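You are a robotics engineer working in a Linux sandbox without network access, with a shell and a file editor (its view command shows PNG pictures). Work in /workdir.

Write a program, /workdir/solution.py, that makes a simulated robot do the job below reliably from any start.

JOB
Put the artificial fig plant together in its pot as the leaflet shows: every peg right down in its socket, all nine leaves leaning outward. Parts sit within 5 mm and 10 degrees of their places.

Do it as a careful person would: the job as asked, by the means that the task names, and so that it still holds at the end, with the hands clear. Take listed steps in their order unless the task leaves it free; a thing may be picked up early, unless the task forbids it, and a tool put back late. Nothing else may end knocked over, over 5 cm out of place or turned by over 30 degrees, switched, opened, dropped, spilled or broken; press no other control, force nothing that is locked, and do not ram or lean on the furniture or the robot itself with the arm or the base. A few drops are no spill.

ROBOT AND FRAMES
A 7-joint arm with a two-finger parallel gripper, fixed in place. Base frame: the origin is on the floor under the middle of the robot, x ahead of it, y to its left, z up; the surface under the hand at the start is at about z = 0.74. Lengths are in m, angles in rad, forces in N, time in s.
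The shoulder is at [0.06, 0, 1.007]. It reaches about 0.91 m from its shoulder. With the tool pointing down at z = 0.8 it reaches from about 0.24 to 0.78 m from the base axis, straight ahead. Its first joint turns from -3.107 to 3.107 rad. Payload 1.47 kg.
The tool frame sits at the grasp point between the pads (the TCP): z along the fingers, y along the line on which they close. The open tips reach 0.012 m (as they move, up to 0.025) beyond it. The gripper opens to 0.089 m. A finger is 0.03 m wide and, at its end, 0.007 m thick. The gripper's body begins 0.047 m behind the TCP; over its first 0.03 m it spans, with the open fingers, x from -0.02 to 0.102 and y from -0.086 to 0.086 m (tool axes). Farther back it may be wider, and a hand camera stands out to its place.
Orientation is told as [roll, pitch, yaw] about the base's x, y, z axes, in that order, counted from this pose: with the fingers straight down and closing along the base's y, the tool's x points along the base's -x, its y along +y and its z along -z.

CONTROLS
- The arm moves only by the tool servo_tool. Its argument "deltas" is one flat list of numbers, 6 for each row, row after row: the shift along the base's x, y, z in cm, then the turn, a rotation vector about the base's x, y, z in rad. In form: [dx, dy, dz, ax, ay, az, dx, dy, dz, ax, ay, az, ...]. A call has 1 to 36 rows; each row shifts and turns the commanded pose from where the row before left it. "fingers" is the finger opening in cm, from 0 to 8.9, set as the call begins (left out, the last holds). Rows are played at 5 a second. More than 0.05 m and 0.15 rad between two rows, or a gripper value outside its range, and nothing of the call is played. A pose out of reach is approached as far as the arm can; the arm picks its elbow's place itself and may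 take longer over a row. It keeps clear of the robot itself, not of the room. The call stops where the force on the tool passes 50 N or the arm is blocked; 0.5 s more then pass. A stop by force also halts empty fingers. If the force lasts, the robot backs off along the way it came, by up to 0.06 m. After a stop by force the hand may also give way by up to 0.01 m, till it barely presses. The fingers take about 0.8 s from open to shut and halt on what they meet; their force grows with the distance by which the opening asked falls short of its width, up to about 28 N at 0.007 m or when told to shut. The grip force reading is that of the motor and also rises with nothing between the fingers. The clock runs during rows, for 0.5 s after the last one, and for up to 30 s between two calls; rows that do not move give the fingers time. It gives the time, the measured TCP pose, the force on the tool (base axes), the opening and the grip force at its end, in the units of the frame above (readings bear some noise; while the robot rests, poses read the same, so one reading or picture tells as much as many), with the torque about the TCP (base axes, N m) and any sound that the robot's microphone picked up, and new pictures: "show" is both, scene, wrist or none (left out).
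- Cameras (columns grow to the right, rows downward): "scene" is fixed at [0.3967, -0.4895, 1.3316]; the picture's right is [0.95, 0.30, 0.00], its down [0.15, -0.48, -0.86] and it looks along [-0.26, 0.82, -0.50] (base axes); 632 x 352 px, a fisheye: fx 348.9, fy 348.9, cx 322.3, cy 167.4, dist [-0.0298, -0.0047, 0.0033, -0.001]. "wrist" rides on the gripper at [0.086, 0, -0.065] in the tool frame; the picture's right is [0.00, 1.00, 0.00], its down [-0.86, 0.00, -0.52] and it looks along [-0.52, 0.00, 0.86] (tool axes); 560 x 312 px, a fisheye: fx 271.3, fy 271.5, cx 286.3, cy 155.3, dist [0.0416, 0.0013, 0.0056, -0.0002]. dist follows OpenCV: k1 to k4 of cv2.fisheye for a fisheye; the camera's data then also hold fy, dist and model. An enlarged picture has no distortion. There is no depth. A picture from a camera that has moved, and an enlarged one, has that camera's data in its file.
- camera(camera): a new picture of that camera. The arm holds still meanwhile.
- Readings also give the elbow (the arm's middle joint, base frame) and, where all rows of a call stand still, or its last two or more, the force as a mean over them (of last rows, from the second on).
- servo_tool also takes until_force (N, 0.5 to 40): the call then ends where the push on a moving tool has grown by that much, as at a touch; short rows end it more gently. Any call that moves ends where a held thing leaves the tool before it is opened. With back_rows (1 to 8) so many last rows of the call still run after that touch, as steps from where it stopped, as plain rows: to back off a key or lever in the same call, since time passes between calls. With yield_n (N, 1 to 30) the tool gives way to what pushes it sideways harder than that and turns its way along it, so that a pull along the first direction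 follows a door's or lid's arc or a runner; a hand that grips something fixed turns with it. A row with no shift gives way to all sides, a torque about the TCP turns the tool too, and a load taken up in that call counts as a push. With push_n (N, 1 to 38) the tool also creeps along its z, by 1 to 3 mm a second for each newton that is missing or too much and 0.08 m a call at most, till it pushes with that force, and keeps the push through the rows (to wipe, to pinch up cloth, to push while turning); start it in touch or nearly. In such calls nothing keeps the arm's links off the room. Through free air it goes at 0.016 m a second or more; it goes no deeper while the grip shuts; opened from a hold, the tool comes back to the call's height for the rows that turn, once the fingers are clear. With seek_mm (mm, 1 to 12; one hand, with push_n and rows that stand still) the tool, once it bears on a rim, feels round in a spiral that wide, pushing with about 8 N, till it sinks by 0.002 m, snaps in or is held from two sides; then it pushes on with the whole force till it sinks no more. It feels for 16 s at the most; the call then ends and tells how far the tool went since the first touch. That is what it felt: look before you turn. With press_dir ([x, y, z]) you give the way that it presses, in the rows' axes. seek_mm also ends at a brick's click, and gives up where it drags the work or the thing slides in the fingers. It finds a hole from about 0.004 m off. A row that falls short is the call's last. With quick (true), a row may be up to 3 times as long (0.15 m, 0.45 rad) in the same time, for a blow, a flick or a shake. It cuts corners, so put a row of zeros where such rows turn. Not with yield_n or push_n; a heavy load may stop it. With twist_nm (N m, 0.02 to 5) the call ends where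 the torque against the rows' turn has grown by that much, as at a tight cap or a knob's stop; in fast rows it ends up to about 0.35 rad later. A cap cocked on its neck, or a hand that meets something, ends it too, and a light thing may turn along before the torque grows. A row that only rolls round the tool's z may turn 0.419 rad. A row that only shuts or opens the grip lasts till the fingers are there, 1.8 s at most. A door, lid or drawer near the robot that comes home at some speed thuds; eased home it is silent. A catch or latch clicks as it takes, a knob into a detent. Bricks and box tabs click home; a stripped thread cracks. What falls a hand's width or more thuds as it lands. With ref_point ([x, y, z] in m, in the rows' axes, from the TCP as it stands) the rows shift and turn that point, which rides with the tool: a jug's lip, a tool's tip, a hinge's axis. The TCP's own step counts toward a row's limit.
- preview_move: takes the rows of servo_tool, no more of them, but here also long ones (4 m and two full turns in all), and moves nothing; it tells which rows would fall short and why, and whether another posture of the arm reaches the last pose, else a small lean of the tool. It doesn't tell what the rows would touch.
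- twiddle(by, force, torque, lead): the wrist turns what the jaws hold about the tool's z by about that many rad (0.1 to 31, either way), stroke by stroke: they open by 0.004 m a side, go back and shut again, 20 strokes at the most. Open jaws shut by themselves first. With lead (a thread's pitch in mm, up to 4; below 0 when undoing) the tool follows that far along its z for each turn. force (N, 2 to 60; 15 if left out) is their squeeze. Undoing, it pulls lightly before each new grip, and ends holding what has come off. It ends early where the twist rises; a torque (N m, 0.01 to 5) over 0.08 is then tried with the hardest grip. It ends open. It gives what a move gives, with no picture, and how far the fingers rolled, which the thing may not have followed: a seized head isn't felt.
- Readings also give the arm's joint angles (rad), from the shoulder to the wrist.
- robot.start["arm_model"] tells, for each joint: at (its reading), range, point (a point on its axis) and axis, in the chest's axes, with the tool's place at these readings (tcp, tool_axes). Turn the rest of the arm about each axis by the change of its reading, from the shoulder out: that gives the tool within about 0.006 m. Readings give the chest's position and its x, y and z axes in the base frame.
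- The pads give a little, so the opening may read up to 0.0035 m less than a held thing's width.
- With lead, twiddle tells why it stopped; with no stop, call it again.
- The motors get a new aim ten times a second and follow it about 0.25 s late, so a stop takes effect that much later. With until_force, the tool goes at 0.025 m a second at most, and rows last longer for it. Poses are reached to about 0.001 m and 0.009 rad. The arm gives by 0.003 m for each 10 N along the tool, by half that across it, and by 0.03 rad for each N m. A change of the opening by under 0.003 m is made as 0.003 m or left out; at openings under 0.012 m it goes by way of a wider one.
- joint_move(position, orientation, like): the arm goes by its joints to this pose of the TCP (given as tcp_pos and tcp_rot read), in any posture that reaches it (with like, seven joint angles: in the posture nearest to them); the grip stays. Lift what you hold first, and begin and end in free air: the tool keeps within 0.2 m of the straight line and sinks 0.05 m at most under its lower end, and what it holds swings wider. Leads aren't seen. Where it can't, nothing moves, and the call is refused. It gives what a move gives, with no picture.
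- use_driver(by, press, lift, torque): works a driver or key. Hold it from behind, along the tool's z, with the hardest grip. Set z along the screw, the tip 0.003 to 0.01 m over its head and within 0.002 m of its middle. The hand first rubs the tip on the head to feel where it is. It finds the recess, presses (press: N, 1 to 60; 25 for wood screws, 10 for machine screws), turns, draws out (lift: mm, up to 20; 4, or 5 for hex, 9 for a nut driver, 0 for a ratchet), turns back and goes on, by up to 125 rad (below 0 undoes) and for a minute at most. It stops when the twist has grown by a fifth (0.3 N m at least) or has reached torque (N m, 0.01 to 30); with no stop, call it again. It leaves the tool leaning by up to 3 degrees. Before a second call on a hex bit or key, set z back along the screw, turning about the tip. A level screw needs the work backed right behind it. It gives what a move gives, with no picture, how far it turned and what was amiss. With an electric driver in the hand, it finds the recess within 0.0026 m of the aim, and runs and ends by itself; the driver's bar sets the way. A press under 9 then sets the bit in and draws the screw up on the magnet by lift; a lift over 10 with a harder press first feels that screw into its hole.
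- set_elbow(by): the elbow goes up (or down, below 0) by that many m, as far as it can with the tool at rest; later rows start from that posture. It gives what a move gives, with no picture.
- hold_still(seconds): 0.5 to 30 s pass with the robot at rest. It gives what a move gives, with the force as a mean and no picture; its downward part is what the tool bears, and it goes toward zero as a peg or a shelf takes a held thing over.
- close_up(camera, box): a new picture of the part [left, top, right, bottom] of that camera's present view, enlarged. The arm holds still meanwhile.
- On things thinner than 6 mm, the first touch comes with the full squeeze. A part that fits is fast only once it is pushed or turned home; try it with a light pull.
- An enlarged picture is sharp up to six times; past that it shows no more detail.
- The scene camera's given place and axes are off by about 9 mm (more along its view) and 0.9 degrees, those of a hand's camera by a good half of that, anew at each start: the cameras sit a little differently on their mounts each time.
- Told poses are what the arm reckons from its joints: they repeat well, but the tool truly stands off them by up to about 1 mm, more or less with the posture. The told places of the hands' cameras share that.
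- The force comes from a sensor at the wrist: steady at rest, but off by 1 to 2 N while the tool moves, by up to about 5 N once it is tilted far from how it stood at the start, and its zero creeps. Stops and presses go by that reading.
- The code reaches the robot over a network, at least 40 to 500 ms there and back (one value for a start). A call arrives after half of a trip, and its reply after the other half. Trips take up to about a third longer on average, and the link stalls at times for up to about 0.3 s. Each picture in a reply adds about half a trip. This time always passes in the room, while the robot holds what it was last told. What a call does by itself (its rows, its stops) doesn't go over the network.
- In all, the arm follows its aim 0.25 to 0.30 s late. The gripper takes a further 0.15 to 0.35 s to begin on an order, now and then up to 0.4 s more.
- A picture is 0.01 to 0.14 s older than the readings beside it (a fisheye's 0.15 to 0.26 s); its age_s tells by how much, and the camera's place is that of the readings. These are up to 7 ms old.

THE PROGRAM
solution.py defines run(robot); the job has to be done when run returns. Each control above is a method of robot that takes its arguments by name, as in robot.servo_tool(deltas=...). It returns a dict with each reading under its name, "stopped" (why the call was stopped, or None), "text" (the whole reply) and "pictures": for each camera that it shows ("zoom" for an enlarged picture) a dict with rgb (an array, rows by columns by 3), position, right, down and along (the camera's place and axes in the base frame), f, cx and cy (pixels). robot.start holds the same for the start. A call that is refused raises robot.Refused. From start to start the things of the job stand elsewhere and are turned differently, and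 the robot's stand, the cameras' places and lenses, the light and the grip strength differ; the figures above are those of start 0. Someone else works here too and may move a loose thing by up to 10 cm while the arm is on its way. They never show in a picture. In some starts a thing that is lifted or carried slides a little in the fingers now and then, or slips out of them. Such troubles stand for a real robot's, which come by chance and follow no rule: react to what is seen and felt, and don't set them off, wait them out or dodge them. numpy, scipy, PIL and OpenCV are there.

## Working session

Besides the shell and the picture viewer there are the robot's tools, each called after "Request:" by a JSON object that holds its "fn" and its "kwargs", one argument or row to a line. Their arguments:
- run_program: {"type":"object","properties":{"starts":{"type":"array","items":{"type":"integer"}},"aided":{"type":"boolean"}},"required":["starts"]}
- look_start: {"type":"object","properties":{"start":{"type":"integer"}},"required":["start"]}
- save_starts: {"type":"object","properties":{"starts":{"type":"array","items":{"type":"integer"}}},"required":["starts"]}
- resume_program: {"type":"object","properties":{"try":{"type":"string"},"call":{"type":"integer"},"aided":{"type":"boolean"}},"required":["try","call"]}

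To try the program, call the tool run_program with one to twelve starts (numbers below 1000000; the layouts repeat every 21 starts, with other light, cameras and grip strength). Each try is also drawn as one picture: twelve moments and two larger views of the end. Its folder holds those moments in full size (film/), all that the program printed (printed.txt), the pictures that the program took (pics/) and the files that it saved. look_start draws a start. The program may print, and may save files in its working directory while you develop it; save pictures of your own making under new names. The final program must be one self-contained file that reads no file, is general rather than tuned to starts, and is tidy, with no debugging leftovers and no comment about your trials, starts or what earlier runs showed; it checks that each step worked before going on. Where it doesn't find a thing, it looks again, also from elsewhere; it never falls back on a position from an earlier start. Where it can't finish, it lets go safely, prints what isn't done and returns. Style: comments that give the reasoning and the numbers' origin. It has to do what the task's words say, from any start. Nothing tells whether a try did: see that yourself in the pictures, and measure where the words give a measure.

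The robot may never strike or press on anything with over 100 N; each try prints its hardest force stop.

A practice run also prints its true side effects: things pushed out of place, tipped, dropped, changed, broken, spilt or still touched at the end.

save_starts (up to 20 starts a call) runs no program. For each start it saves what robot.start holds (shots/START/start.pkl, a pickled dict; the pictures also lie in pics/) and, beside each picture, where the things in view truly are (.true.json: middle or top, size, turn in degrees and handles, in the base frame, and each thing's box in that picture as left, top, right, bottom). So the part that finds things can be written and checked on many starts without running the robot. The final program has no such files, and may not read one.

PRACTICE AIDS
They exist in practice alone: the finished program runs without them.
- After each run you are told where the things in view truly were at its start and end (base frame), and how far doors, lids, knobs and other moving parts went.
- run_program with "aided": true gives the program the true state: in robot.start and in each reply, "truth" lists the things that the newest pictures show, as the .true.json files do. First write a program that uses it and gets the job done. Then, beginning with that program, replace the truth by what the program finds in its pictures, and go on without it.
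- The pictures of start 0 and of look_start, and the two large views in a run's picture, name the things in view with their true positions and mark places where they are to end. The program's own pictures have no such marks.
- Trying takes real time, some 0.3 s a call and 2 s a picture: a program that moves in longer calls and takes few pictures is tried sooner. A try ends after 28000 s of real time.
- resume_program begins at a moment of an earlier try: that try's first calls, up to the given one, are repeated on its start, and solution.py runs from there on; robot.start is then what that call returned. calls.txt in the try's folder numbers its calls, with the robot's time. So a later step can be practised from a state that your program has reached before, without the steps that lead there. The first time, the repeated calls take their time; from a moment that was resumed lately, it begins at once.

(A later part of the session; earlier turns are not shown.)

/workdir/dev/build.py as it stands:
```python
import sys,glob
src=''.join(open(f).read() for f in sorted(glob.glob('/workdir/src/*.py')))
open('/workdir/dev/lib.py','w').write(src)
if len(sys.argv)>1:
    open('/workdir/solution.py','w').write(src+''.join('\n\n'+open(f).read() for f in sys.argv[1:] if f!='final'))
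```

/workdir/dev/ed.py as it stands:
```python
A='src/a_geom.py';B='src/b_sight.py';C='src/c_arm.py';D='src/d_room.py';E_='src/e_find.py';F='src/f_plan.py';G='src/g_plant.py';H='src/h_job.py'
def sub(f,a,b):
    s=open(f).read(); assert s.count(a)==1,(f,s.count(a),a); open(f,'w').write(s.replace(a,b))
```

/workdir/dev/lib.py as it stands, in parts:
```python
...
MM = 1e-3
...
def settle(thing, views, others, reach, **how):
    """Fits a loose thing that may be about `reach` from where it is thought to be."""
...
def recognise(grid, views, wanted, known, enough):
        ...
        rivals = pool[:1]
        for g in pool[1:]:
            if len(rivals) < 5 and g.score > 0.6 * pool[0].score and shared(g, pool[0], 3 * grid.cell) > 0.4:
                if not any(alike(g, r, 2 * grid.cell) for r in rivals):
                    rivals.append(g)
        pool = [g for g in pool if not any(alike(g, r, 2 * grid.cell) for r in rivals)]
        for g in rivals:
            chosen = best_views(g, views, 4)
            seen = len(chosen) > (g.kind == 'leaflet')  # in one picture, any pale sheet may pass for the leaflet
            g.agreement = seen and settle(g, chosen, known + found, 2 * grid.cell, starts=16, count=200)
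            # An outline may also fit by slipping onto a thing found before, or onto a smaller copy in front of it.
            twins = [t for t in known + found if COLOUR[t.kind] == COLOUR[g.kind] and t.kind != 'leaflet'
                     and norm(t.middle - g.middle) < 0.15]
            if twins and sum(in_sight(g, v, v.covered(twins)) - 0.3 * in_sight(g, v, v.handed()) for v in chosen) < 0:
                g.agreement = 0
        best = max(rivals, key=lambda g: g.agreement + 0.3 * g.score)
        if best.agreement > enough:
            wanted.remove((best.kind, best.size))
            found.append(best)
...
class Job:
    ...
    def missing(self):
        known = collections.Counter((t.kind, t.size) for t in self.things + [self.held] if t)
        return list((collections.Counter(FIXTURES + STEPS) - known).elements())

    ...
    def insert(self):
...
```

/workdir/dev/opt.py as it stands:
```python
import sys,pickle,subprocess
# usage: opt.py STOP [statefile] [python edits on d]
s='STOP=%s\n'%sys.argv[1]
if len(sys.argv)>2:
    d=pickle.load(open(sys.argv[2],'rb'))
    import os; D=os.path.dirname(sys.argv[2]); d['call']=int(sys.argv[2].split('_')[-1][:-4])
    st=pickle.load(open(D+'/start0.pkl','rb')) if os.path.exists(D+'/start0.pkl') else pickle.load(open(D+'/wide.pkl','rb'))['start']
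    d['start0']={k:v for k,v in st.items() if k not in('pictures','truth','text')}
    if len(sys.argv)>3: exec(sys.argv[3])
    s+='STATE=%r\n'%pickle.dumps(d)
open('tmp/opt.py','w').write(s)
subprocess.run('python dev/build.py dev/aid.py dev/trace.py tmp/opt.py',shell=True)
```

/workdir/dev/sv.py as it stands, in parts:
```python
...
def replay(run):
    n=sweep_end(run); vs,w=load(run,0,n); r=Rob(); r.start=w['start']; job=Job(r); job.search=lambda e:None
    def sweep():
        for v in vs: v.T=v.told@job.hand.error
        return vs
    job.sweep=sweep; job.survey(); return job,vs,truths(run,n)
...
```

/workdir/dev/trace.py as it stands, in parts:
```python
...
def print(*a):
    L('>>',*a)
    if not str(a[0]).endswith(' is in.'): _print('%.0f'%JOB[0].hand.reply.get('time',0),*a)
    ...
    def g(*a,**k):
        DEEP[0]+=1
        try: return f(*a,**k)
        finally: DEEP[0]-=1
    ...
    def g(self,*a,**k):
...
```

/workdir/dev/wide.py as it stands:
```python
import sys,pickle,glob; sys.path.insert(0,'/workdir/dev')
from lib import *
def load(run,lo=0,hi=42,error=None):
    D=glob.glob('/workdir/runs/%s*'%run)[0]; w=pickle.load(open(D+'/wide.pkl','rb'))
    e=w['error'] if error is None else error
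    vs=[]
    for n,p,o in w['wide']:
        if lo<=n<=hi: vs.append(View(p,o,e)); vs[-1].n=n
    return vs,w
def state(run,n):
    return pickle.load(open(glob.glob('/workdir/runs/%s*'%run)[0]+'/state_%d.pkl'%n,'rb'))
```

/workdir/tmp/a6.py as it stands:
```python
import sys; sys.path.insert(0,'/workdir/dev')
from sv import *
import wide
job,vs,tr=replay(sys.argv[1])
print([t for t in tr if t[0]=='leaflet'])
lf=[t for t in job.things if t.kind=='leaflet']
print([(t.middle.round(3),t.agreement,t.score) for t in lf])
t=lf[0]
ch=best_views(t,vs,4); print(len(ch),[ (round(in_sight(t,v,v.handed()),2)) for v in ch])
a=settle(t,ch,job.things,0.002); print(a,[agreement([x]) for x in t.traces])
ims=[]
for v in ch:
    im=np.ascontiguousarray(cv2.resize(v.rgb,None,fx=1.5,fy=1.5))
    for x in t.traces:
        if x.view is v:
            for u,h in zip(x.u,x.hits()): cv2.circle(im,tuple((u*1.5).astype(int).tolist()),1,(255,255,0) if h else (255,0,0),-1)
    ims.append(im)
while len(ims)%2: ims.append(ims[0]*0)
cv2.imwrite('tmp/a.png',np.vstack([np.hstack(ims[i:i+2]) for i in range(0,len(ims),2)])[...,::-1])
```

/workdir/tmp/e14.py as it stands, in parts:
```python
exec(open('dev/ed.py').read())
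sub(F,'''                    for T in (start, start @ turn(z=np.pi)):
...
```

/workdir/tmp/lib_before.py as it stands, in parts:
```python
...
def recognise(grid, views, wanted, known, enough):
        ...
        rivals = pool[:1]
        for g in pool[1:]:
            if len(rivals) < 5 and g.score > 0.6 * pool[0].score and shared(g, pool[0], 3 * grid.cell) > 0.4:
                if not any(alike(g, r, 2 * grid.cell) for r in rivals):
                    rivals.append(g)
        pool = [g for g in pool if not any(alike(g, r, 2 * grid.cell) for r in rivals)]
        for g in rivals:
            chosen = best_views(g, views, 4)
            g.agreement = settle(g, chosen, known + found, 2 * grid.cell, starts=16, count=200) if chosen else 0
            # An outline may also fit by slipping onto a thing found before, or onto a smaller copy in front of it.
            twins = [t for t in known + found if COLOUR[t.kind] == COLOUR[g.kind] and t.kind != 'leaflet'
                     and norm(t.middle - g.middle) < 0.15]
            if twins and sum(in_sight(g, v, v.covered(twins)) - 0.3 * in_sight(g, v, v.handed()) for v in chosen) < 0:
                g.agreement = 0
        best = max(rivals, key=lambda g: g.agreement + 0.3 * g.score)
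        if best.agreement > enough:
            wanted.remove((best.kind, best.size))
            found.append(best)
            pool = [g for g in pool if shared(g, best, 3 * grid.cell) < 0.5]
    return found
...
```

```bash
cd /workdir && python - <<'EOF'
exec(open('dev/ed.py').read())
sub(E_,"""            seen = len(chosen) > (g.kind == 'leaflet')  # in one picture, any pale sheet may pass for the leaflet
            g.agreement = seen and settle(g, chosen, known + found, 2 * grid.cell, starts=16, count=200)
""","""            g.agreement = settle(g, chosen, known + found, 2 * grid.cell, starts=16, count=200) if chosen else 0
            if g.kind == 'leaflet' and chosen:  # turned round, it shows only one edge, which fits any printed line
                g.agreement *= min(sum(trace.silhouette.sum() for trace in g.traces) / 150, 1)
""")
EOF
python dev/build.py; cat >> tmp/a6.py <<'EOF'
EOF
cat > tmp/a7.py <<'EOF'
import sys; sys.path.insert(0,'/workdir/dev')
from sv import *
for run in sys.argv[1:]:
    job,vs,tr=replay(run)
    lf=[t for t in job.things if t.kind=='leaflet']; c=[t for t in tr if t[0]=='leaflet']
    print(run,[(np.round((t.middle-c[0][1])/MM).tolist(),round(t.agreement,2),sum(x.silhouette.sum() for x in t.traces)) for t in lf],job.missing(),flush=True)
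EOF
ls runs | tail -45 | tr '\n' ' '; python tmp/a7.py 026_start49 026_start56 026_start44 026_start54 026_start55 026_start58 & python tmp/a7.py $(ls runs | grep ^023 | head -8); wait
```

```text
013_start35 013_start36 013_start37 013_start38 013_start40 014_start1 015_start1 016_start1 017_start1 018_start1 019_start1 020_start1 021_start42 021_start44 021_start45 021_start46 021_start47 021_start48 021_start49 021_start50 021_start51 021_start52 022_start50 023_start44 023_start49 023_start50 023_start53 023_start55 023_start56 023_start57 023_start58 023_start59 023_start60 023_start61 024_start44 025_start44 026_start44 026_start49 026_start54 026_start55 026_start56 026_start58 027_start54 028_start54 029_start54 023_start44 [([0.0, -0.0, 1.0], np.float64(0.98), np.int64(307))] []
026_start49 [([-1.0, 0.0, 1.0], np.float64(1.0), np.int64(297))] []
023_start49 [([-0.0, 0.0, 1.0], np.float64(1.0), np.int64(296))] []
026_start56 [([-1.0, 0.0, 2.0], np.float64(1.0), np.int64(246))] []
026_start44 [([0.0, -0.0, 1.0], np.float64(0.98), np.int64(304))] []
023_start50 [([-3.0, 1.0, 0.0], np.float64(0.89), np.int64(242))] []
026_start54 [([1.0, -0.0, 2.0], np.float64(0.99), np.int64(167))] []
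023_start53 [([-0.0, -0.0, 1.0], np.float64(1.0), np.int64(288))] []
026_start55 [([-1.0, -2.0, 2.0], np.float64(1.0), np.int64(217))] []
023_start55 [([-0.0, -2.0, 2.0], np.float64(1.0), np.int64(216))] []
026_start58 [([-0.0, -0.0, 3.0], np.float64(0.95), np.int64(219))] []
023_start56 [([-1.0, 0.0, 1.0], np.float64(1.0), np.int64(247))] []
023_start57 [([1.0, 1.0, 2.0], np.float64(0.92), np.int64(218))] []
023_start58 [([-0.0, -0.0, 1.0], np.float64(1.0), np.int64(222))] []
```

```bash
cd /workdir && sed -i 's|for trace in g.traces) / 150, 1)|for trace in g.traces) / 120, 1)|' src/e_find.py && rm -rf src_bak_030 && cp -r src src_bak_030 && python dev/opt.py 99 && python -c "import ast;ast.parse(open('solution.py').read())"
```

```text
(no output)
```

Request:
{"fn": "run_program", "kwargs": {
  "starts": [64,66,67,68,69,72,73,75,76,78,80,81],
  "aided": true
}}

```text
start 64: the program ran to its end; ended at 1004 s after 718 calls; force stops 0; side effects: none; picture: runs/030_start64/film.png
truly, at the start (base frame, m): white plant pot middle [0.496, -0.13, 0.784], turned -95.0 degrees; gravel bed middle [0.309, -0.127, 0.748], turned -119.0 degrees; long trunk piece middle [0.361, 0.007, 0.782], turned -101.0 degrees; large plastic leaf middle [0.602, 0.092, 0.744], turned 68.0 degrees; large plastic leaf middle [0.527, 0.243, 0.797], turned 0.0 degrees; large plastic leaf middle [0.608, 0.386, 0.744], turned -26.0 degrees; medium trunk piece middle [0.274, 0.224, 0.777], turned 17.0 degrees; medium plastic leaf middle [0.551, -0.346, 0.8], turned 0.0 degrees; medium plastic leaf middle [0.551, -0.426, 0.8], turned 0.0 degrees; medium plastic leaf middle [0.551, -0.506, 0.8], turned 0.0 degrees; short trunk piece middle [0.375, 0.238, 0.778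], turned 153.0 degrees; small plastic leaf middle [0.394, -0.254, 0.744], turned -24.0 degrees; small plastic leaf middle [0.293, -0.345, 0.744], turned 45.0 degrees; small plastic leaf middle [0.391, -0.471, 0.759], turned -4.0 degrees; plastic bud middle [0.388, -0.522, 0.784], turned -90.0 degrees; stem holder middle [0.422, 0.243, 0.753], turned -90.0 degrees
truly, at the end (base frame, m): white plant pot middle [0.496, -0.13, 0.784], turned -95.0 degrees; gravel bed middle [0.496, -0.13, 0.82], turned -155.0 degrees; long trunk piece middle [0.504, -0.126, 0.851], turned 25.0 degrees; large plastic leaf middle [0.577, -0.091, 0.909], turned 25.0 degrees; large plastic leaf middle [0.422, -0.078, 0.909], turned 145.0 degrees; large plastic leaf middle [0.488, -0.219, 0.909], turned -95.0 degrees; medium trunk piece middle [0.497, -0.122, 0.91], turned -95.0 degrees; medium plastic leaf middle [0.553, -0.169, 0.967], turned -35.0 degrees; medium plastic leaf middle [0.502, -0.061, 0.967], turned 85.0 degrees; medium plastic leaf middle [0.433, -0.159, 0.967], turned -155.0 degrees; short trunk piece middle [0.495, -0.136, 0.961], turned -95.0 degrees; small plastic leaf middle [0.542, -0.108, 1.011], turned 25.0 degrees; small plastic leaf middle [0.454, -0.101, 1.011], turned 145.0 degrees; small plastic leaf middle [0.492, -0.18, 1.011], turned -95.0 degrees; plastic bud middle [0.496, -0.129, 1.013], turned 116.0 degrees
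458 Setback: no way to take the medium leaf as it lies.
1004 The plant is complete.
lacking 0 cpu 68

start 66: the program ran to its end; ended at 2719 s after 1722 calls; force stops 0; side effects: fig leaf12 on the floor; fig trunk2 on the floor; picture: runs/030_start66/film.png
truly, at the start (base frame, m): white plant pot middle [0.383, 0.42, 0.784], turned -128.0 degrees; gravel bed middle [0.239, 0.335, 0.748], turned 108.0 degrees; long trunk piece middle [0.123, 0.415, 0.782], turned -168.0 degrees; large plastic leaf middle [0.449, 0.658, 0.744], turned 69.0 degrees; large plastic leaf middle [0.195, 0.697, 0.797], turned 45.0 degrees; large plastic leaf middle [0.065, 0.743, 0.744], turned -132.0 degrees; medium trunk piece middle [0.264, 0.497, 0.756], turned 89.0 degrees; medium plastic leaf middle [0.53, 0.406, 0.747], turned 57.0 degrees; medium plastic leaf middle [0.584, 0.319, 0.8], turned 56.0 degrees; medium plastic leaf middle [0.749, 0.129, 0.744], turned 21.0 degrees; short trunk piece middle [0.299, 0.444, 0.764], turned 129.0 degrees; small plastic leaf middle [0.345, 0.215, 0.744], turned 141.0 degrees; small plastic leaf middle [0.523, 0.247, 0.749], turned -15.0 degrees; small plastic leaf middle [0.612, 0.186, 0.747], turned -22.0 degrees; plastic bud middle [0.572, 0.131, 0.784], turned -34.0 degrees; stem holder middle [0.12, 0.622, 0.753], turned -45.0 degrees
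truly, at the end (base frame, m): white plant pot middle [0.383, 0.42, 0.784], turned -128.0 degrees; gravel bed middle [0.384, 0.42, 0.82], turned -170.0 degrees; long trunk piece middle [0.38, 0.428, 0.851], turned 112.0 degrees; large plastic leaf middle [0.349, 0.503, 0.909], turned 112.0 degrees; large plastic leaf middle [0.328, 0.349, 0.909], turned -128.0 degrees; large plastic leaf middle [0.472, 0.408, 0.909], turned -8.0 degrees; medium trunk piece middle [0.387, 0.425, 0.911], turned -128.0 degrees; medium plastic leaf middle [0.407, 0.353, 0.966], turned -68.0 degrees; medium plastic leaf middle [0.312, 0.427, 0.965], turned 172.0 degrees; medium plastic leaf middle [0.541, -0.21, 0.02], turned 119.0 degrees; short trunk piece middle [-0.151, 0.095, 0.063], turned -63.0 degrees; small plastic leaf middle [0.641, 0.007, 0.744], turned -90.0 degrees; small plastic leaf middle [0.523, 0.247, 0.749], turned -15.0 degrees; small plastic leaf middle [0.541, 0.014, 0.744], turned -60.0 degrees; plastic bud middle [0.572, 0.131, 0.784], turned -34.0 degrees; leaflet middle [0.735, 0.475, 0.873], turned -38.0 degrees
553 Setback: the short trunk did not stay as it was put down.
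599 Setback: not where it was: short trunk.
1127 Setback: the medium leaf did not stay as it was put down.
1499 Setback: not where it was: medium leaf.
1720 Setback: not where it was: medium leaf.
1847 Setback: not where it was: medium leaf.
2321 Setback: not found: medium leaf.
2699 Setback: no free way for the hand.
2699 Setback: no free way for the hand.
2699 Setback: no free way for the hand.
2699 Setback: no free way for the hand.
2699 Setback: no free way for the hand.
2699 Setback: no free way for the hand.
2699 Setback: no free way for the hand.
2718 Not done. Still to be put in: medium leaf, short trunk, small leaf, small leaf, small leaf, bud
lacking 6 cpu 208

start 67: the program ran to its end; ended at 915 s after 648 calls; force stops 0; side effects: none; picture: runs/030_start67/film.png
truly, at the start (base frame, m): white plant pot middle [0.545, 0.135, 0.784], turned 37.0 degrees; gravel bed middle [0.553, -0.032, 0.748], turned 91.0 degrees; long trunk piece middle [0.37, 0.052, 0.782], turned -136.0 degrees; large plastic leaf middle [0.585, 0.266, 0.797], turned 2.0 degrees; large plastic leaf middle [0.582, 0.354, 0.797], turned 2.0 degrees; large plastic leaf middle [0.575, 0.547, 0.744], turned 144.0 degrees; medium trunk piece middle [0.754, 0.403, 0.777], turned 169.0 degrees; medium plastic leaf middle [0.615, -0.138, 0.744], turned -160.0 degrees; medium plastic leaf middle [0.554, -0.283, 0.8], turned -6.0 degrees; medium plastic leaf middle [0.545, -0.362, 0.8], turned -6.0 degrees; small plastic leaf middle [0.472, -0.09, 0.744], turned 6.0 degrees; small plastic leaf middle [0.527, -0.21, 0.759], turned 9.0 degrees; small plastic leaf middle [0.415, -0.299, 0.797], turned -6.0 degrees; plastic bud middle [0.381, -0.36, 0.784],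 turned -96.0 degrees; stem holder middle [0.464, -0.273, 0.753], turned -96.0 degrees; leaflet middle [0.831, -0.155, 0.873], turned -84.0 degrees
truly, at the end (base frame, m): white plant pot middle [0.545, 0.135, 0.784], turned 37.0 degrees; gravel bed middle [0.546, 0.136, 0.82], turned 146.0 degrees; long trunk piece middle [0.552, 0.141, 0.851], turned 37.0 degrees; large plastic leaf middle [0.618, 0.189, 0.909], turned 37.0 degrees; large plastic leaf middle [0.463, 0.171, 0.909], turned 157.0 degrees; large plastic leaf middle [0.557, 0.046, 0.909], turned -83.0 degrees; medium trunk piece middle [0.54, 0.131, 0.91], turned 37.0 degrees; medium plastic leaf middle [0.61, 0.108, 0.967], turned -23.0 degrees; medium plastic leaf middle [0.537, 0.204, 0.967], turned 97.0 degrees; medium plastic leaf middle [0.49, 0.094, 0.967], turned -143.0 degrees; short trunk piece middle [0.547, 0.129, 0.961], turned -83.0 degrees; small plastic leaf middle [0.586, 0.167, 1.011], turned 37.0 degrees; small plastic leaf middle [0.553, 0.085, 1.011], turned -83.0 degrees; small plastic leaf middle [0.499, 0.155, 1.011], turned 157.0 degrees; plastic bud middle [0.546, 0.136, 1.013], turned -107.0 degrees
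915 The plant is complete.
lacking 0 cpu 59

start 68: the program ran to its end; ended at 689 s after 487 calls; force stops 0; side effects: none; picture: runs/030_start68/film.png
truly, at the start (base frame, m): white plant pot middle [0.445, 0.411, 0.784], turned -30.0 degrees; gravel bed middle [0.305, 0.322, 0.748], turned 8.0 degrees; long trunk piece middle [-0.054, 0.586, 0.782], turned 112.0 degrees; large plastic leaf middle [0.347, 0.562, 0.744], turned 157.0 degrees; large plastic leaf middle [0.192, 0.75, 0.797], turned 45.0 degrees; large plastic leaf middle [0.129, 0.812, 0.797], turned 45.0 degrees; medium trunk piece middle [0.059, 0.438, 0.777], turned 97.0 degrees; medium plastic leaf middle [0.604, 0.337, 0.8], turned 42.0 degrees; medium plastic leaf middle [0.657, 0.277, 0.8], turned 42.0 degrees; medium plastic leaf middle [0.71, 0.218, 0.8], turned 42.0 degrees; short trunk piece middle [0.014, 0.73, 0.778], turned -27.0 degrees; small plastic leaf middle [0.443, 0.26, 0.747], turned -7.0 degrees; small plastic leaf middle [0.485, 0.115, 0.745], turned -20.0 degrees; small plastic leaf middle [0.629, 0.18, 0.749], turned -53.0 degrees; plastic bud middle [0.599, 0.097, 0.784], turned -48.0 degrees; stem holder middle [0.59, 0.218, 0.753], turned -48.0 degrees
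truly, at the end (base frame, m): white plant pot middle [0.445, 0.411, 0.784], turned -30.0 degrees; gravel bed middle [0.305, 0.323, 0.748], turned 8.0 degrees; long trunk piece middle [-0.054, 0.586, 0.782], turned 112.0 degrees; large plastic leaf middle [0.347, 0.562, 0.744], turned 157.0 degrees; large plastic leaf middle [0.192, 0.75, 0.797], turned 45.0 degrees; large plastic leaf middle [0.129, 0.812, 0.797], turned 45.0 degrees; medium trunk piece middle [0.059, 0.438, 0.777], turned 97.0 degrees; medium plastic leaf middle [0.604, 0.337, 0.8], turned 42.0 degrees; medium plastic leaf middle [0.657, 0.277, 0.8], turned 42.0 degrees; medium plastic leaf middle [0.71, 0.218, 0.8], turned 42.0 degrees; short trunk piece middle [0.014, 0.73, 0.778], turned -27.0 degrees; small plastic leaf middle [0.443, 0.26, 0.747], turned -7.0 degrees; small plastic leaf middle [0.485, 0.115, 0.745], turned -20.0 degrees; small plastic leaf middle [0.629, 0.18, 0.749], turned -53.0 degrees; plastic bud middle [0.599, 0.097, 0.784], turned -48.0 degrees
119 Setback: the pot is not where it was.
187 Setback: the fingers did not close on the gravel bed.
239 Setback: the fingers did not close on the gravel bed.
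273 Setback: not where it was: large leaf.
327 Setback: the fingers did not close on the gravel bed.
376 Setback: the fingers did not close on the gravel bed.
427 Setback: the fingers did not close on the gravel bed.
477 Setback: the fingers did not close on the gravel bed.
530 Setback: the fingers did not close on the gravel bed.
584 Setback: the fingers did not close on the gravel bed.
634 Setback: the fingers did not close on the gravel bed.
684 Setback: the fingers did not close on the gravel bed.
688 Not done. Still to be put in: gravel bed, long trunk, large leaf, large leaf, large leaf, medium trunk, medium leaf, medium leaf, medium leaf, short trunk, small leaf, small leaf, small leaf, bud
lacking 14 cpu 37

start 69: the program ran to its end; ended at 917 s after 697 calls; force stops 0; side effects: none; picture: runs/030_start69/film.png
truly, at the start (base frame, m): white plant pot middle [0.55, -0.061, 0.784], turned -92.0 degrees; gravel bed middle [0.407, -0.06, 0.748], turned 157.0 degrees; long trunk piece middle [0.388, 0.425, 0.782], turned -109.0 degrees; large plastic leaf middle [0.657, 0.121, 0.744], turned -78.0 degrees; large plastic leaf middle [0.581, 0.255, 0.797], turned 0.0 degrees; large plastic leaf middle [0.728, 0.412, 0.744], turned -5.0 degrees; medium trunk piece middle [0.456, 0.23, 0.782], turned 71.0 degrees; medium plastic leaf middle [0.612, -0.249, 0.752], turned -76.0 degrees; medium plastic leaf middle [0.586, -0.335, 0.754], turned 148.0 degrees; medium plastic leaf middle [0.585, -0.468, 0.753], turned 156.0 degrees; short trunk piece middle [0.393, 0.064, 0.774], turned 93.0 degrees; small plastic leaf middle [0.383, -0.24, 0.744], turned 15.0 degrees; small plastic leaf middle [0.31, -0.31, 0.744], turned 114.0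 degrees; small plastic leaf middle [0.488, -0.371, 0.797], turned -4.0 degrees; plastic bud middle [0.457, -0.434, 0.784], turned -94.0 degrees; stem holder middle [0.475, 0.255, 0.753], turned -90.0 degrees
truly, at the end (base frame, m): white plant pot middle [0.55, -0.061, 0.784], turned -92.0 degrees; gravel bed middle [0.55, -0.06, 0.82], turned 140.0 degrees; long trunk piece middle [0.558, -0.056, 0.851], turned 29.0 degrees; large plastic leaf middle [0.63, -0.018, 0.909], turned 29.0 degrees; large plastic leaf middle [0.474, -0.013, 0.909], turned 149.0 degrees; large plastic leaf middle [0.548, -0.151, 0.909], turned -91.0 degrees; medium trunk piece middle [0.557, -0.065, 0.91], turned 148.0 degrees; medium plastic leaf middle [0.61, -0.097, 0.967], turned -32.0 degrees; medium plastic leaf middle [0.49, -0.093, 0.967], turned -152.0 degrees; medium plastic leaf middle [0.553, 0.008, 0.967], turned 88.0 degrees; short trunk piece middle [0.546, -0.058, 0.961], turned 148.0 degrees; small plastic leaf middle [0.549, -0.112, 1.011], turned -92.0 degrees; small plastic leaf middle [0.508, -0.034, 1.011], turned 148.0 degrees; small plastic leaf middle [0.596, -0.036, 1.011], turned 28.0 degrees; plastic bud middle [0.551, -0.061, 1.013], turned -86.0 degrees
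916 The plant is complete.
lacking 0 cpu 68

start 72: the program ran to its end; ended at 3722 s after 2701 calls; force stops 0; side effects: none; picture: runs/030_start72/film.png
truly, at the start (base frame, m): white plant pot middle [0.469, 0.012, 0.784], turned 82.0 degrees; gravel bed middle [0.296, -0.035, 0.748], turned -146.0 degrees; long trunk piece middle [0.286, 0.127, 0.782], turned -140.0 degrees; large plastic leaf middle [0.474, 0.146, 0.748], turned -171.0 degrees; large plastic leaf middle [0.531, 0.255, 0.797], turned 0.0 degrees; large plastic leaf middle [0.495, 0.458, 0.744], turned 30.0 degrees; medium trunk piece middle [0.327, 0.455, 0.777], turned 103.0 degrees; medium plastic leaf middle [0.53, -0.189, 0.744], turned -115.0 degrees; medium plastic leaf middle [0.552, -0.312, 0.744], turned -33.0 degrees; medium plastic leaf middle [0.573, -0.483, 0.744], turned -92.0 degrees; short trunk piece middle [0.258, 0.275, 0.774], turned 78.0 degrees; small plastic leaf middle [0.285, -0.191, 0.746], turned -101.0 degrees; small plastic leaf middle [0.402, -0.305, 0.761], turned -64.0 degrees; small plastic leaf middle [0.369, -0.407, 0.759], turned -57.0 degrees; plastic bud middle [0.273, -0.413, 0.784], turned -99.0 degrees; leaflet middle [0.763, -0.178, 0.873], turned -82.0 degrees
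truly, at the end (base frame, m): white plant pot middle [0.469, 0.012, 0.784], turned 82.0 degrees; gravel bed middle [0.469, 0.012, 0.82], turned -98.0 degrees; long trunk piece middle [0.46, 0.009, 0.851], turned -158.0 degrees; large plastic leaf middle [0.482, 0.102, 0.909], turned 82.0 degrees; large plastic leaf middle [0.385, -0.021, 0.909], turned -158.0 degrees; large plastic leaf middle [0.539, -0.043, 0.909], turned -38.0 degrees; medium trunk piece middle [0.477, 0.016, 0.911], turned -158.0 degrees; medium plastic leaf middle [0.536, 0.039, 0.964], turned 22.0 degrees; medium plastic leaf middle [0.552, -0.312, 0.744], turned -33.0 degrees; medium plastic leaf middle [0.573, -0.483, 0.744], turned -92.0 degrees; short trunk piece middle [0.258, 0.275, 0.774], turned 78.0 degrees; small plastic leaf middle [0.669, 0.273, 0.745], turned 146.0 degrees; small plastic leaf middle [0.402, -0.305, 0.761], turned -64.0 degrees; small plastic leaf middle [0.369, -0.407, 0.759], turned -57.0 degrees; plastic bud middle [0.273, -0.413, 0.784], turned -99.0 degrees; leaflet middle [0.763, -0.178, 0.873], turned -82.0 degrees
966 Setback: not found: holder, leaflet, medium leaf, medium leaf, small leaf, small leaf.
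1217 Setback: not found: holder, leaflet, medium leaf, medium leaf, small leaf, small leaf.
1489 Setback: not found: holder, leaflet, medium leaf, medium leaf, small leaf, small leaf.
1742 Setback: not found: holder, leaflet, medium leaf, medium leaf, small leaf, small leaf.
2007 Setback: not found: leaflet, medium leaf, medium leaf, small leaf, small leaf.
2252 Setback: not found: leaflet, medium leaf, medium leaf, small leaf, small leaf.
2515 Setback: not found: leaflet, medium leaf, medium leaf, small leaf, small leaf.
2757 Setback: not found: leaflet, medium leaf, medium leaf, small leaf, small leaf.
3020 Setback: not found: leaflet, medium leaf, medium leaf, small leaf, small leaf.
3261 Setback: not found: leaflet, medium leaf, medium leaf, small leaf, small leaf.
3523 Setback: not found: leaflet, medium leaf, medium leaf, small leaf, small leaf.
3718 Setback: not where it was: medium leaf.
3722 Not done. Still to be put in: medium leaf, medium leaf, short trunk, small leaf, small leaf, small leaf, bud
lacking 7 cpu 534

start 73: the program ran to its end; ended at 942 s after 640 calls; force stops 0; side effects: none; picture: runs/030_start73/film.png
truly, at the start (base frame, m): white plant pot middle [0.448, -0.024, 0.784], turned 176.0 degrees; gravel bed middle [0.295, -0.035, 0.748], turned -92.0 degrees; long trunk piece middle [0.689, 0.357, 0.782], turned 132.0 degrees; large plastic leaf middle [0.487, 0.106, 0.797], turned -12.0 degrees; large plastic leaf middle [0.506, 0.192, 0.797], turned -12.0 degrees; large plastic leaf middle [0.505, 0.311, 0.745], turned -105.0 degrees; medium trunk piece middle [0.364, 0.232, 0.782], turned 92.0 degrees; medium plastic leaf middle [0.548, -0.197, 0.744], turned -4.0 degrees; medium plastic leaf middle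 [0.581, -0.292, 0.744], turned 85.0 degrees; medium plastic leaf middle [0.484, -0.428, 0.755], turned 147.0 degrees; short trunk piece middle [0.304, 0.454, 0.774], turned 60.0 degrees; small plastic leaf middle [0.416, -0.198, 0.744], turned -43.0 degrees; small plastic leaf middle [0.323, -0.273, 0.757], turned 31.0 degrees; small plastic leaf middle [0.431, -0.314, 0.759], turned 52.0 degrees; plastic bud middle [0.343, -0.47, 0.784], turned -90.0 degrees; stem holder middle [0.416, -0.374, 0.753], turned -90.0 degrees
truly, at the end (base frame, m): white plant pot middle [0.448, -0.024, 0.784], turned 176.0 degrees; gravel bed middle [0.448, -0.025, 0.82], turned -102.0 degrees; long trunk piece middle [0.452, -0.032, 0.851], turned -64.0 degrees; large plastic leaf middle [0.499, 0.051, 0.909], turned 56.0 degrees; large plastic leaf middle [0.358, -0.017, 0.909], turned 176.0 degrees; large plastic leaf middle [0.487, -0.105, 0.909], turned -64.0 degrees; medium trunk piece middle [0.444, -0.03, 0.91], turned 56.0 degrees; medium plastic leaf middle [0.409, -0.081, 0.967], turned -124.0 degrees; medium plastic leaf middle [0.417, 0.038, 0.967], turned 116.0 degrees; medium plastic leaf middle [0.517, -0.028, 0.967], turned -4.0 degrees; short trunk piece middle [0.451, -0.019, 0.961], turned 57.0 degrees; small plastic leaf middle [0.475, 0.019, 1.011], turned 57.0 degrees; small plastic leaf middle [0.471, -0.069, 1.011], turned -63.0 degrees; small plastic leaf middle [0.397, -0.021, 1.011], turned 177.0 degrees; plastic bud middle [0.448, -0.024, 1.013], turned -105.0 degrees; stem holder middle [0.403, 0.214, 0.753], turned -102.0 degrees
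942 The plant is complete.
lacking 0 cpu 59

start 75: the program ran to its end; ended at 1101 s after 808 calls; force stops 0; side effects: none; picture: runs/030_start75/film.png
truly, at the start (base frame, m): white plant pot middle [0.557, -0.105, 0.784], turned -54.0 degrees; gravel bed middle [0.359, -0.004, 0.748], turned 98.0 degrees; long trunk piece middle [0.598, 0.041, 0.787], turned -128.0 degrees; large plastic leaf middle [0.722, 0.059, 0.797], turned 11.0 degrees; large plastic leaf middle [0.705, 0.146, 0.797], turned 11.0 degrees; large plastic leaf middle [0.497, 0.412, 0.744], turned 16.0 degrees; medium trunk piece middle [0.362, 0.442, 0.777], turned -139.0 degrees; medium plastic leaf middle [0.609, -0.245, 0.744], turned -8.0 degrees; medium plastic leaf middle [0.557, -0.371, 0.747], turned -65.0 degrees; medium plastic leaf middle [0.638, -0.52, 0.744], turned 55.0 degrees; short trunk piece middle [0.394, 0.14, 0.774], turned -77.0 degrees; small plastic leaf middle [0.436, -0.1, 0.744], turned 56.0 degrees; small plastic leaf middle [0.29, -0.383, 0.736], turned -180.0 degrees; small plastic leaf middle [0.418, -0.445, 0.797], turned 2.0 degrees; plastic bud middle [0.393, -0.51, 0.784], turned -88.0 degrees; stem holder middle [0.602, 0.125, 0.753], turned -79.0 degrees
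truly, at the end (base frame, m): white plant pot middle [0.557, -0.105, 0.784], turned -54.0 degrees; gravel bed middle [0.557, -0.105, 0.82], turned 176.0 degrees; long trunk piece middle [0.562, -0.112, 0.851], turned -54.0 degrees; large plastic leaf middle [0.592, -0.022, 0.909], turned 66.0 degrees; large plastic leaf middle [0.467, -0.114, 0.909], turned -174.0 degrees; large plastic leaf middle [0.61, -0.178, 0.909], turned -54.0 degrees; medium trunk piece middle [0.554, -0.112, 0.91], turned 66.0 degrees; medium plastic leaf middle [0.516, -0.049, 0.967], turned 126.0 degrees; medium plastic leaf middle [0.626, -0.098, 0.967], turned 6.0 degrees; medium plastic leaf middle [0.53, -0.168, 0.967], turned -114.0 degrees; short trunk piece middle [0.561, -0.11, 0.961], turned -54.0 degrees; small plastic leaf middle [0.588, -0.145, 1.011], turned -54.0 degrees; small plastic leaf middle [0.507, -0.11, 1.011], turned -174.0 degrees; small plastic leaf middle [0.578, -0.058, 1.011], turned 66.0 degrees; plastic bud middle [0.558, -0.104, 1.013], turned -179.0 degrees; stem holder middle [0.602, 0.125, 0.753], turned -79.0 degrees
327 Setback: the medium leaf had to be pushed free.
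397 Setback: the medium leaf had to be pushed free.
1100 The plant is complete.
lacking 0 cpu 100

start 76: the program ran to its end; ended at 1174 s after 910 calls; force stops 0; side effects: none; picture: runs/030_start76/film.png
truly, at the start (base frame, m): white plant pot middle [0.462, 0.333, 0.784], turned -52.0 degrees; gravel bed middle [0.565, 0.417, 0.748], turned -49.0 degrees; long trunk piece middle [0.529, 0.2, 0.782], turned -165.0 degrees; large plastic leaf middle [0.363, 0.529, 0.797], turned 45.0 degrees; large plastic leaf middle [0.324, 0.659, 0.744], turned 137.0 degrees; large plastic leaf middle [0.254, 0.781, 0.744], turned 58.0 degrees; medium trunk piece middle [0.371, 0.248, 0.777], turned -157.0 degrees; medium plastic leaf middle [0.611, 0.294, 0.744], turned 118.0 degrees; medium plastic leaf middle [0.731, 0.107, 0.8], turned 48.0 degrees; medium plastic leaf middle [0.813, -0.001, 0.755], turned 177.0 degrees; short trunk piece middle [0.064, 0.627, 0.774], turned 53.0 degrees; small plastic leaf middle [0.545, 0.057, 0.759], turned 17.0 degrees; small plastic leaf middle [0.615, 0.027, 0.797], turned 48.0 degrees; small plastic leaf middle [0.744, -0.059, 0.747], turned -55.0 degrees; plastic bud middle [0.692, -0.079, 0.784], turned -42.0 degrees; stem holder middle [0.67, 0.04, 0.753], turned -42.0 degrees
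truly, at the end (base frame, m): white plant pot middle [0.462, 0.333, 0.784], turned -52.0 degrees; gravel bed middle [0.462, 0.334, 0.82], turned -45.0 degrees; long trunk piece middle [0.453, 0.332, 0.851], turned -172.0 degrees; large plastic leaf middle [0.497, 0.416, 0.909], turned 68.0 degrees; large plastic leaf middle [0.373, 0.32, 0.909], turned -172.0 degrees; large plastic leaf middle [0.517, 0.263, 0.909], turned -52.0 degrees; medium trunk piece middle [0.459, 0.327, 0.91], turned 68.0 degrees; medium plastic leaf middle [0.419, 0.388, 0.967], turned 128.0 degrees; medium plastic leaf middle [0.531, 0.343, 0.967], turned 8.0 degrees; medium plastic leaf middle [0.436, 0.269, 0.967], turned -112.0 degrees; short trunk piece middle [0.464, 0.34, 0.961], turned 69.0 degrees; small plastic leaf middle [0.412, 0.326, 1.011], turned -171.0 degrees; small plastic leaf middle [0.48, 0.381, 1.011], turned 69.0 degrees; small plastic leaf middle [0.494, 0.294, 1.011], turned -51.0 degrees; plastic bud middle [0.462, 0.334, 1.013], turned 104.0 degrees
290 Setback: the large leaf slipped out of the fingers.
459 Setback: the large leaf slipped out of the fingers.
671 Setback: the medium leaf slipped out of the fingers.
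1018 Setback: the small leaf has moved.
1174 The plant is complete.
lacking 0 cpu 108

start 78: the program ran to its end; ended at 1118 s after 760 calls; force stops 0; side effects: none; picture: runs/030_start78/film.png
truly, at the start (base frame, m): white plant pot middle [0.556, 0.36, 0.784], turned 117.0 degrees; gravel bed middle [0.427, 0.223, 0.748], turned -55.0 degrees; long trunk piece middle [0.267, 0.415, 0.787], turned 52.0 degrees; large plastic leaf middle [0.511, 0.556, 0.744], turned 123.0 degrees; large plastic leaf middle [0.288, 0.554, 0.797], turned 40.0 degrees; large plastic leaf middle [0.289, 0.711, 0.744], turned 50.0 degrees; medium trunk piece middle [0.344, 0.321, 0.778], turned 15.0 degrees; medium plastic leaf middle [0.662, 0.262, 0.8], turned 53.0 degrees; medium plastic leaf middle [0.726, 0.213, 0.8], turned 53.0 degrees; medium plastic leaf middle [0.79, 0.165, 0.8], turned 53.0 degrees; short trunk piece middle [0.136, 0.563, 0.778], turned -59.0 degrees; small plastic leaf middle [0.517, 0.042, 0.744], turned -52.0 degrees; small plastic leaf middle [0.614, -0.079, 0.744], turned -76.0 degrees; small plastic leaf middle [0.656, 0.053, 0.759], turned -126.0 degrees; plastic bud middle [0.704, 0.025, 0.784], turned -37.0 degrees; stem holder middle [0.671, 0.142, 0.753], turned -37.0 degrees
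truly, at the end (base frame, m): white plant pot middle [0.556, 0.36, 0.784], turned 117.0 degrees; gravel bed middle [0.556, 0.36, 0.82], turned -146.0 degrees; long trunk piece middle [0.551, 0.353, 0.851], turned -123.0 degrees; large plastic leaf middle [0.646, 0.355, 0.909], turned -3.0 degrees; large plastic leaf middle [0.514, 0.44, 0.909], turned 117.0 degrees; large plastic leaf middle [0.507, 0.285, 0.909], turned -123.0 degrees; medium trunk piece middle [0.56, 0.367, 0.91], turned -123.0 degrees; medium plastic leaf middle [0.588, 0.299, 0.967], turned -63.0 degrees; medium plastic leaf middle [0.593, 0.419, 0.967], turned 57.0 degrees; medium plastic leaf middle [0.487, 0.364, 0.967], turned 177.0 degrees; short trunk piece middle [0.562, 0.361, 0.962], turned -3.0 degrees; small plastic leaf middle [0.608, 0.36, 1.01], turned -3.0 degrees; small plastic leaf middle [0.534, 0.408, 1.01], turned 117.0 degrees; small plastic leaf middle [0.769, -0.068, 0.744], turned 0.0 degrees; plastic bud middle [0.704, 0.026, 0.784], turned -37.0 degrees; stem holder middle [0.672, 0.142, 0.753], turned -37.0 degrees
432 Setback: the large leaf slipped out of the fingers.
434 Setback: the arm stopped short.
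660 Setback: the medium trunk has moved.
762 Setback: no free way for the hand.
806 Setback: no free way for the hand.
1113 Setback: no free way for the hand.
1113 Setback: no free way for the hand.
1113 Setback: no free way for the hand.
1113 Setback: no free way for the hand.
1113 Setback: no free way for the hand.
1113 Setback: no free way for the hand.
1113 Setback: no free way for the hand.
1113 Setback: no free way for the hand.
1113 Setback: no free way for the hand.
1113 Setback: no free way for the hand.
1113 Setback: no free way for the hand.
1113 Setback: no free way for the hand.
1118 Not done. Still to be put in: small leaf, bud
lacking 2 cpu 87

start 80: the program ran to its end; ended at 1301 s after 793 calls; force stops 0; side effects: none; picture: runs/030_start80/film.png
truly, at the start (base frame, m): white plant pot middle [0.539, -0.149, 0.784], turned -68.0 degrees; gravel bed middle [0.366, -0.152, 0.748], turned -175.0 degrees; long trunk piece middle [0.36, 0.031, 0.782], turned -51.0 degrees; large plastic leaf middle [0.638, 0.039, 0.797], turned -2.0 degrees; large plastic leaf middle [0.675, 0.147, 0.747], turned -17.0 degrees; large plastic leaf middle [0.723, 0.35, 0.744], turned 70.0 degrees; medium trunk piece middle [0.513, 0.139, 0.782], turned -19.0 degrees; medium plastic leaf middle [0.556, -0.375, 0.753], turned -157.0 degrees; medium plastic leaf middle [0.56, -0.483, 0.754], turned 147.0 degrees; medium plastic leaf middle [0.561, -0.664, 0.744], turned -170.0 degrees; short trunk piece middle [0.334, 0.211, 0.774], turned -12.0 degrees; small plastic leaf middle [0.452, -0.307, 0.797], turned 2.0 degrees; small plastic leaf middle [0.328, -0.361, 0.744], turned 152.0 degrees; small plastic leaf middle [0.455, -0.435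, 0.797], turned 2.0 degrees; plastic bud middle [0.43, -0.5, 0.784], turned -88.0 degrees; stem holder middle [0.501, -0.402, 0.753], turned -88.0 degrees
truly, at the end (base frame, m): white plant pot middle [0.539, -0.149, 0.784], turned -68.0 degrees; gravel bed middle [0.539, -0.149, 0.82], turned 180.0 degrees; long trunk piece middle [0.542, -0.157, 0.851], turned -68.0 degrees; large plastic leaf middle [0.594, -0.078, 0.909], turned 52.0 degrees; large plastic leaf middle [0.449, -0.136, 0.909], turned 172.0 degrees; large plastic leaf middle [0.572, -0.233, 0.909], turned -68.0 degrees; medium trunk piece middle [0.535, -0.142, 0.91], turned -67.0 degrees; medium plastic leaf middle [0.512, -0.085, 0.967], turned 113.0 degrees; medium plastic leaf middle [0.497, -0.204, 0.967], turned -127.0 degrees; medium plastic leaf middle [0.607, -0.157, 0.967], turned -7.0 degrees; short trunk piece middle [0.532, -0.148, 0.961], turned 174.0 degrees; small plastic leaf middle [0.488, -0.144, 1.011], turned 174.0 degrees; small plastic leaf middle [0.568, -0.108, 1.011], turned 54.0 degrees; small plastic leaf middle [0.559, -0.195, 1.011], turned -66.0 degrees; plastic bud middle [0.539, -0.149, 1.013], turned -89.0 degrees; stem holder middle [0.535, 0.13, 0.753], turned -91.0 degrees
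252 Setback: the large leaf slipped out of the fingers.
688 Setback: the medium leaf slipped out of the fingers.
1301 The plant is complete.
lacking 0 cpu 137

start 81: the program ran to its end; ended at 851 s after 625 calls; force stops 0; side effects: none; picture: runs/030_start81/film.png
truly, at the start (base frame, m): white plant pot middle [0.537, -0.059, 0.784], turned 93.0 degrees; gravel bed middle [0.347, -0.124, 0.748], turned -76.0 degrees; long trunk piece middle [0.365, 0.136, 0.782], turned 91.0 degrees; large plastic leaf middle [0.695, 0.103, 0.744], turned 114.0 degrees; large plastic leaf middle [0.581, 0.255, 0.797], turned 0.0 degrees; large plastic leaf middle [0.666, 0.418, 0.744], turned -80.0 degrees; medium trunk piece middle [0.398, 0.438, 0.777], turned -26.0 degrees; medium plastic leaf middle [0.548, -0.189, 0.744], turned -2.0 degrees; medium plastic leaf middle [0.529, -0.299, 0.747], turned -176.0 degrees; medium plastic leaf middle [0.482, -0.457, 0.8], turned 3.0 degrees; short trunk piece middle [0.325, 0.23, 0.774], turned 132.0 degrees; small plastic leaf middle [0.351, -0.247, 0.747], turned 113.0 degrees; small plastic leaf middle [0.341, -0.351, 0.797], turned 3.0 degrees; small plastic leaf middle [0.344, -0.415, 0.797], turned 3.0 degrees; plastic bud middle [0.32, -0.481, 0.784], turned -87.0 degrees; stem holder middle [0.389, -0.381, 0.753], turned -87.0 degrees
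truly, at the end (base frame, m): white plant pot middle [0.537, -0.059, 0.784], turned 93.0 degrees; gravel bed middle [0.537, -0.058, 0.82], turned -49.0 degrees; long trunk piece middle [0.529, -0.064, 0.851], turned -146.0 degrees; large plastic leaf middle [0.531, 0.031, 0.909], turned 94.0 degrees; large plastic leaf middle [0.462, -0.109, 0.909], turned -146.0 degrees; large plastic leaf middle [0.617, -0.099, 0.909], turned -26.0 degrees; medium trunk piece middle [0.53, -0.055, 0.91], turned -26.0 degrees; medium plastic leaf middle [0.541, -0.128, 0.967], turned -86.0 degrees; medium plastic leaf middle [0.595, -0.02, 0.967], turned 34.0 degrees; medium plastic leaf middle [0.475, -0.027, 0.967], turned 154.0 degrees; short trunk piece middle [0.543, -0.061, 0.961], turned -26.0 degrees; small plastic leaf middle [0.533, -0.008, 1.011], turned 94.0 degrees; small plastic leaf middle [0.495, -0.088, 1.011], turned -146.0 degrees; small plastic leaf middle [0.583, -0.081, 1.011], turned -26.0 degrees; plastic bud middle [0.537, -0.059, 1.013], turned 39.0 degrees
851 The plant is complete.
lacking 0 cpu 52
```

```bash
cd /workdir; cat dev/lg; dev/lg 030_start68 "things|camera|>>|GAUGE|fit |potyaw|PINCH|SEARCH" 260 | head -50
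```

```text
#!/bin/bash
# lg RUN pattern [width]
grep -E "$2" /workdir/runs/$1*/log.txt -h | sed 's/np.float64//g; s/, /,/g; s/  */ /g; s/stopped in row \([0-9]*\): the force on the tool changed.*/STOP\1/' | cut -c1-${3:-150}
 78.9 #65 fit pot r2.0 a 0.51 [0.41,0.54,0.55] [0.02,0.32,-0.24,-0.01,-0.08,-0.26]
 78.9 #65 fit holder r2.0 a 0.83 [0.89,0.78,0.75,0.91] [-0.26,-2.01,0.75,-0.22,0.24,-0.05]
 78.9 #65 fit holder r2.0 a 0.48 [0.4,0.5,0.56,0.52] [0.03,0.12,0.21,-0.04,0.15,0.1]
 78.9 #65 things pot [0.445 0.416 0.786] 0; holder [0.117 0.676 0.766] 0; holder [0.586 0.216 0.753] 0; leaflet [0.718 0.536 0.874] 0; large leaf [0.346 0.562 0.759] 41; small leaf [0.441 0.26 0.761] 65; small leaf [0.484 0.116 0.759] 63; small leaf [0.627 0.1
 78.9 #65 camera [-0.58,7.01,5.82,0.33,0.07,-0.46] table 0.7400
 78.9 #65 GAUGE
 118.8 #82 fit pot r8.0 a 0.30 [0.55,0.12,0.18,0.37] [0.88,-2.11,1.69,-0.32,-0.15,-0.0]
 118.8 #82 camera [-0.58,7.01,5.82,0.33,0.07,-0.46] table 0.7400
 118.8 #82 >> Setback: the pot is not where it was.
 118.8 #82 SEARCH 
 143.9 #102 things holder [0.117 0.676 0.766] 0; holder [0.586 0.216 0.753] 0; leaflet [0.718 0.536 0.874] 0; large leaf [0.346 0.562 0.759] 41; small leaf [0.441 0.26 0.761] 65; small leaf [0.484 0.116 0.759] 63; small leaf [0.627 0.18 0.765] 62; large leaf [
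 143.9 #102 GAUGE
 163.4 #116 fit pot r8.0 a 0.75 [0.95,0.93,0.64,0.47] [0.49,-0.56,1.62,-0.32,-0.25,-0.01]
 165.3 #118 camera [-0.85,3.79,10.88,0.38,0.14,-0.46] table 0.7485
 165.3 #118 potyaw 90.0 true 90.0
 170.8 #123 fit gravel bed r6.0 a 0.94 [0.54,1.43,-5.82,0.47,-0.52,0.82]
 174.2 #126 fit gravel bed r4.0 a 0.97 [0.97,0.96] [-0.93,-0.66,-0.03,-0.08,0.15,0.08]
 177.5 #128 fit gravel bed r2.0 a 0.95 [0.96,0.93] [0.17,-0.16,-0.03,-0.06,-0.0,0.01]
 180.2 #130 fit gravel bed r1.5 a 0.96 [0.98,0.93] [0.04,-0.1,-0.08,-0.04,0.02,0.05]
 182.5 #132 fit gravel bed r1.5 a 0.95 [0.97,0.93] [0.15,0.11,0.17,0.01,-0.07,0.06]
 182.5 #132 PINCH gravel bed [0.303 0.324 0.749] tilt 1 spin -60 pitch -0
 186.9 #134 >> Setback: the fingers did not close on the gravel bed.
 186.9 #134 SEARCH 
 215.2 #155 things holder [0.117 0.676 0.766] 0; holder [0.586 0.216 0.753] 0; leaflet [0.718 0.536 0.874] 0; large leaf [0.346 0.562 0.759] 41; small leaf [0.441 0.26 0.761] 65; small leaf [0.484 0.116 0.759] 63; small leaf [0.627 0.18 0.765] 62; large leaf [
 224.6 #160 fit gravel bed r6.0 a 0.95 [-1.08,1.53,5.53,-0.37,0.24,-1.81]
 229.0 #163 fit gravel bed r4.0 a 0.96 [0.96,0.95] [0.83,0.44,-0.11,0.06,-0.24,-0.72]
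 232.3 #165 fit gravel bed r2.0 a 0.91 [0.86,0.97] [0.4,-0.43,-0.21,-0.09,0.06,-0.12]
 235.0 #167 fit gravel bed r1.5 a 0.92 [0.88,0.96] [-0.06,0.16,-0.09,-0.03,-0.17,-0.12]
 235.0 #167 PINCH gravel bed [0.304 0.324 0.749] tilt 0 spin -80 pitch -0
 239.1 #169 >> Setback: the fingers did not close on the gravel bed.
 239.1 #169 SEARCH 
 268.5 #190 things holder [0.117 0.676 0.766] 0; holder [0.586 0.216 0.753] 0; leaflet [0.718 0.536 0.874] 0; large leaf [0.346 0.562 0.759] 41; small leaf [0.441 0.26 0.761] 65; small leaf [0.484 0.116 0.759] 63; small leaf [0.627 0.18 0.765] 62; large leaf [
 273.2 #194 fit gravel bed r6.0 a 0.98 [1.56,-1.06,5.64,-0.67,-0.67,-1.15]
 273.2 #194 >> Setback: not where it was: large leaf.
 273.2 #194 SEARCH 
 305.0 #219 things holder [0.117 0.676 0.766] 0; holder [0.586 0.216 0.753] 0; leaflet [0.718 0.536 0.874] 0; small leaf [0.441 0.26 0.761] 65; small leaf [0.484 0.116 0.759] 63; small leaf [0.627 0.18 0.765] 62; large leaf [0.191 0.748 0.812] 4; medium leaf [
 312.8 #225 fit gravel bed r6.0 a 0.95 [-1.34,2.91,0.01,0.86,0.53,-0.12]
 316.4 #228 fit gravel bed r4.0 a 0.97 [0.97,0.96] [-0.41,-0.49,0.03,-0.05,0.12,-0.07]
 319.7 #230 fit gravel bed r2.0 a 0.95 [0.97,0.94] [-0.04,-0.19,-0.06,-0.07,0.0,-0.06]
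 322.3 #232 fit gravel bed r1.5 a 0.95 [0.97,0.94] [0.26,-0.09,0.21,-0.04,-0.07,0.05]
 322.3 #232 PINCH gravel bed [0.303 0.324 0.749] tilt 1 spin -60 pitch -0
 326.6 #234 >> Setback: the fingers did not close on the gravel bed.
 326.6 #234 SEARCH 
 355.0 #255 things holder [0.117 0.676 0.766] 0; holder [0.586 0.216 0.753] 0; leaflet [0.718 0.536 0.874] 0; small leaf [0.441 0.26 0.761] 65; small leaf [0.484 0.116 0.759] 63; small leaf [0.627 0.18 0.765] 62; large leaf [0.191 0.748 0.812] 4; medium leaf [
 359.2 #259 fit gravel bed r6.0 a 0.97 [1.4,-0.88,5.59,-0.68,-0.62,0.96]
 365.7 #262 fit gravel bed r4.0 a 0.89 [0.81,0.96] [-1.23,2.8,0.02,0.79,0.46,0.45]
 369.0 #264 fit gravel bed r2.0 a 0.93 [0.91,0.95] [-0.04,-0.56,0.15,-0.08,-0.18,0.15]
 371.6 #266 fit gravel bed r1.5 a 0.67 [0.43,0.95] [-0.07,0.05,-0.16,-0.1,0.12,0.14]
 371.6 #266 PINCH gravel bed [0.303 0.324 0.749] tilt 0 spin -80 pitch -0
 376.0 #268 >> Setback: the fingers did not close on the gravel bed.
```

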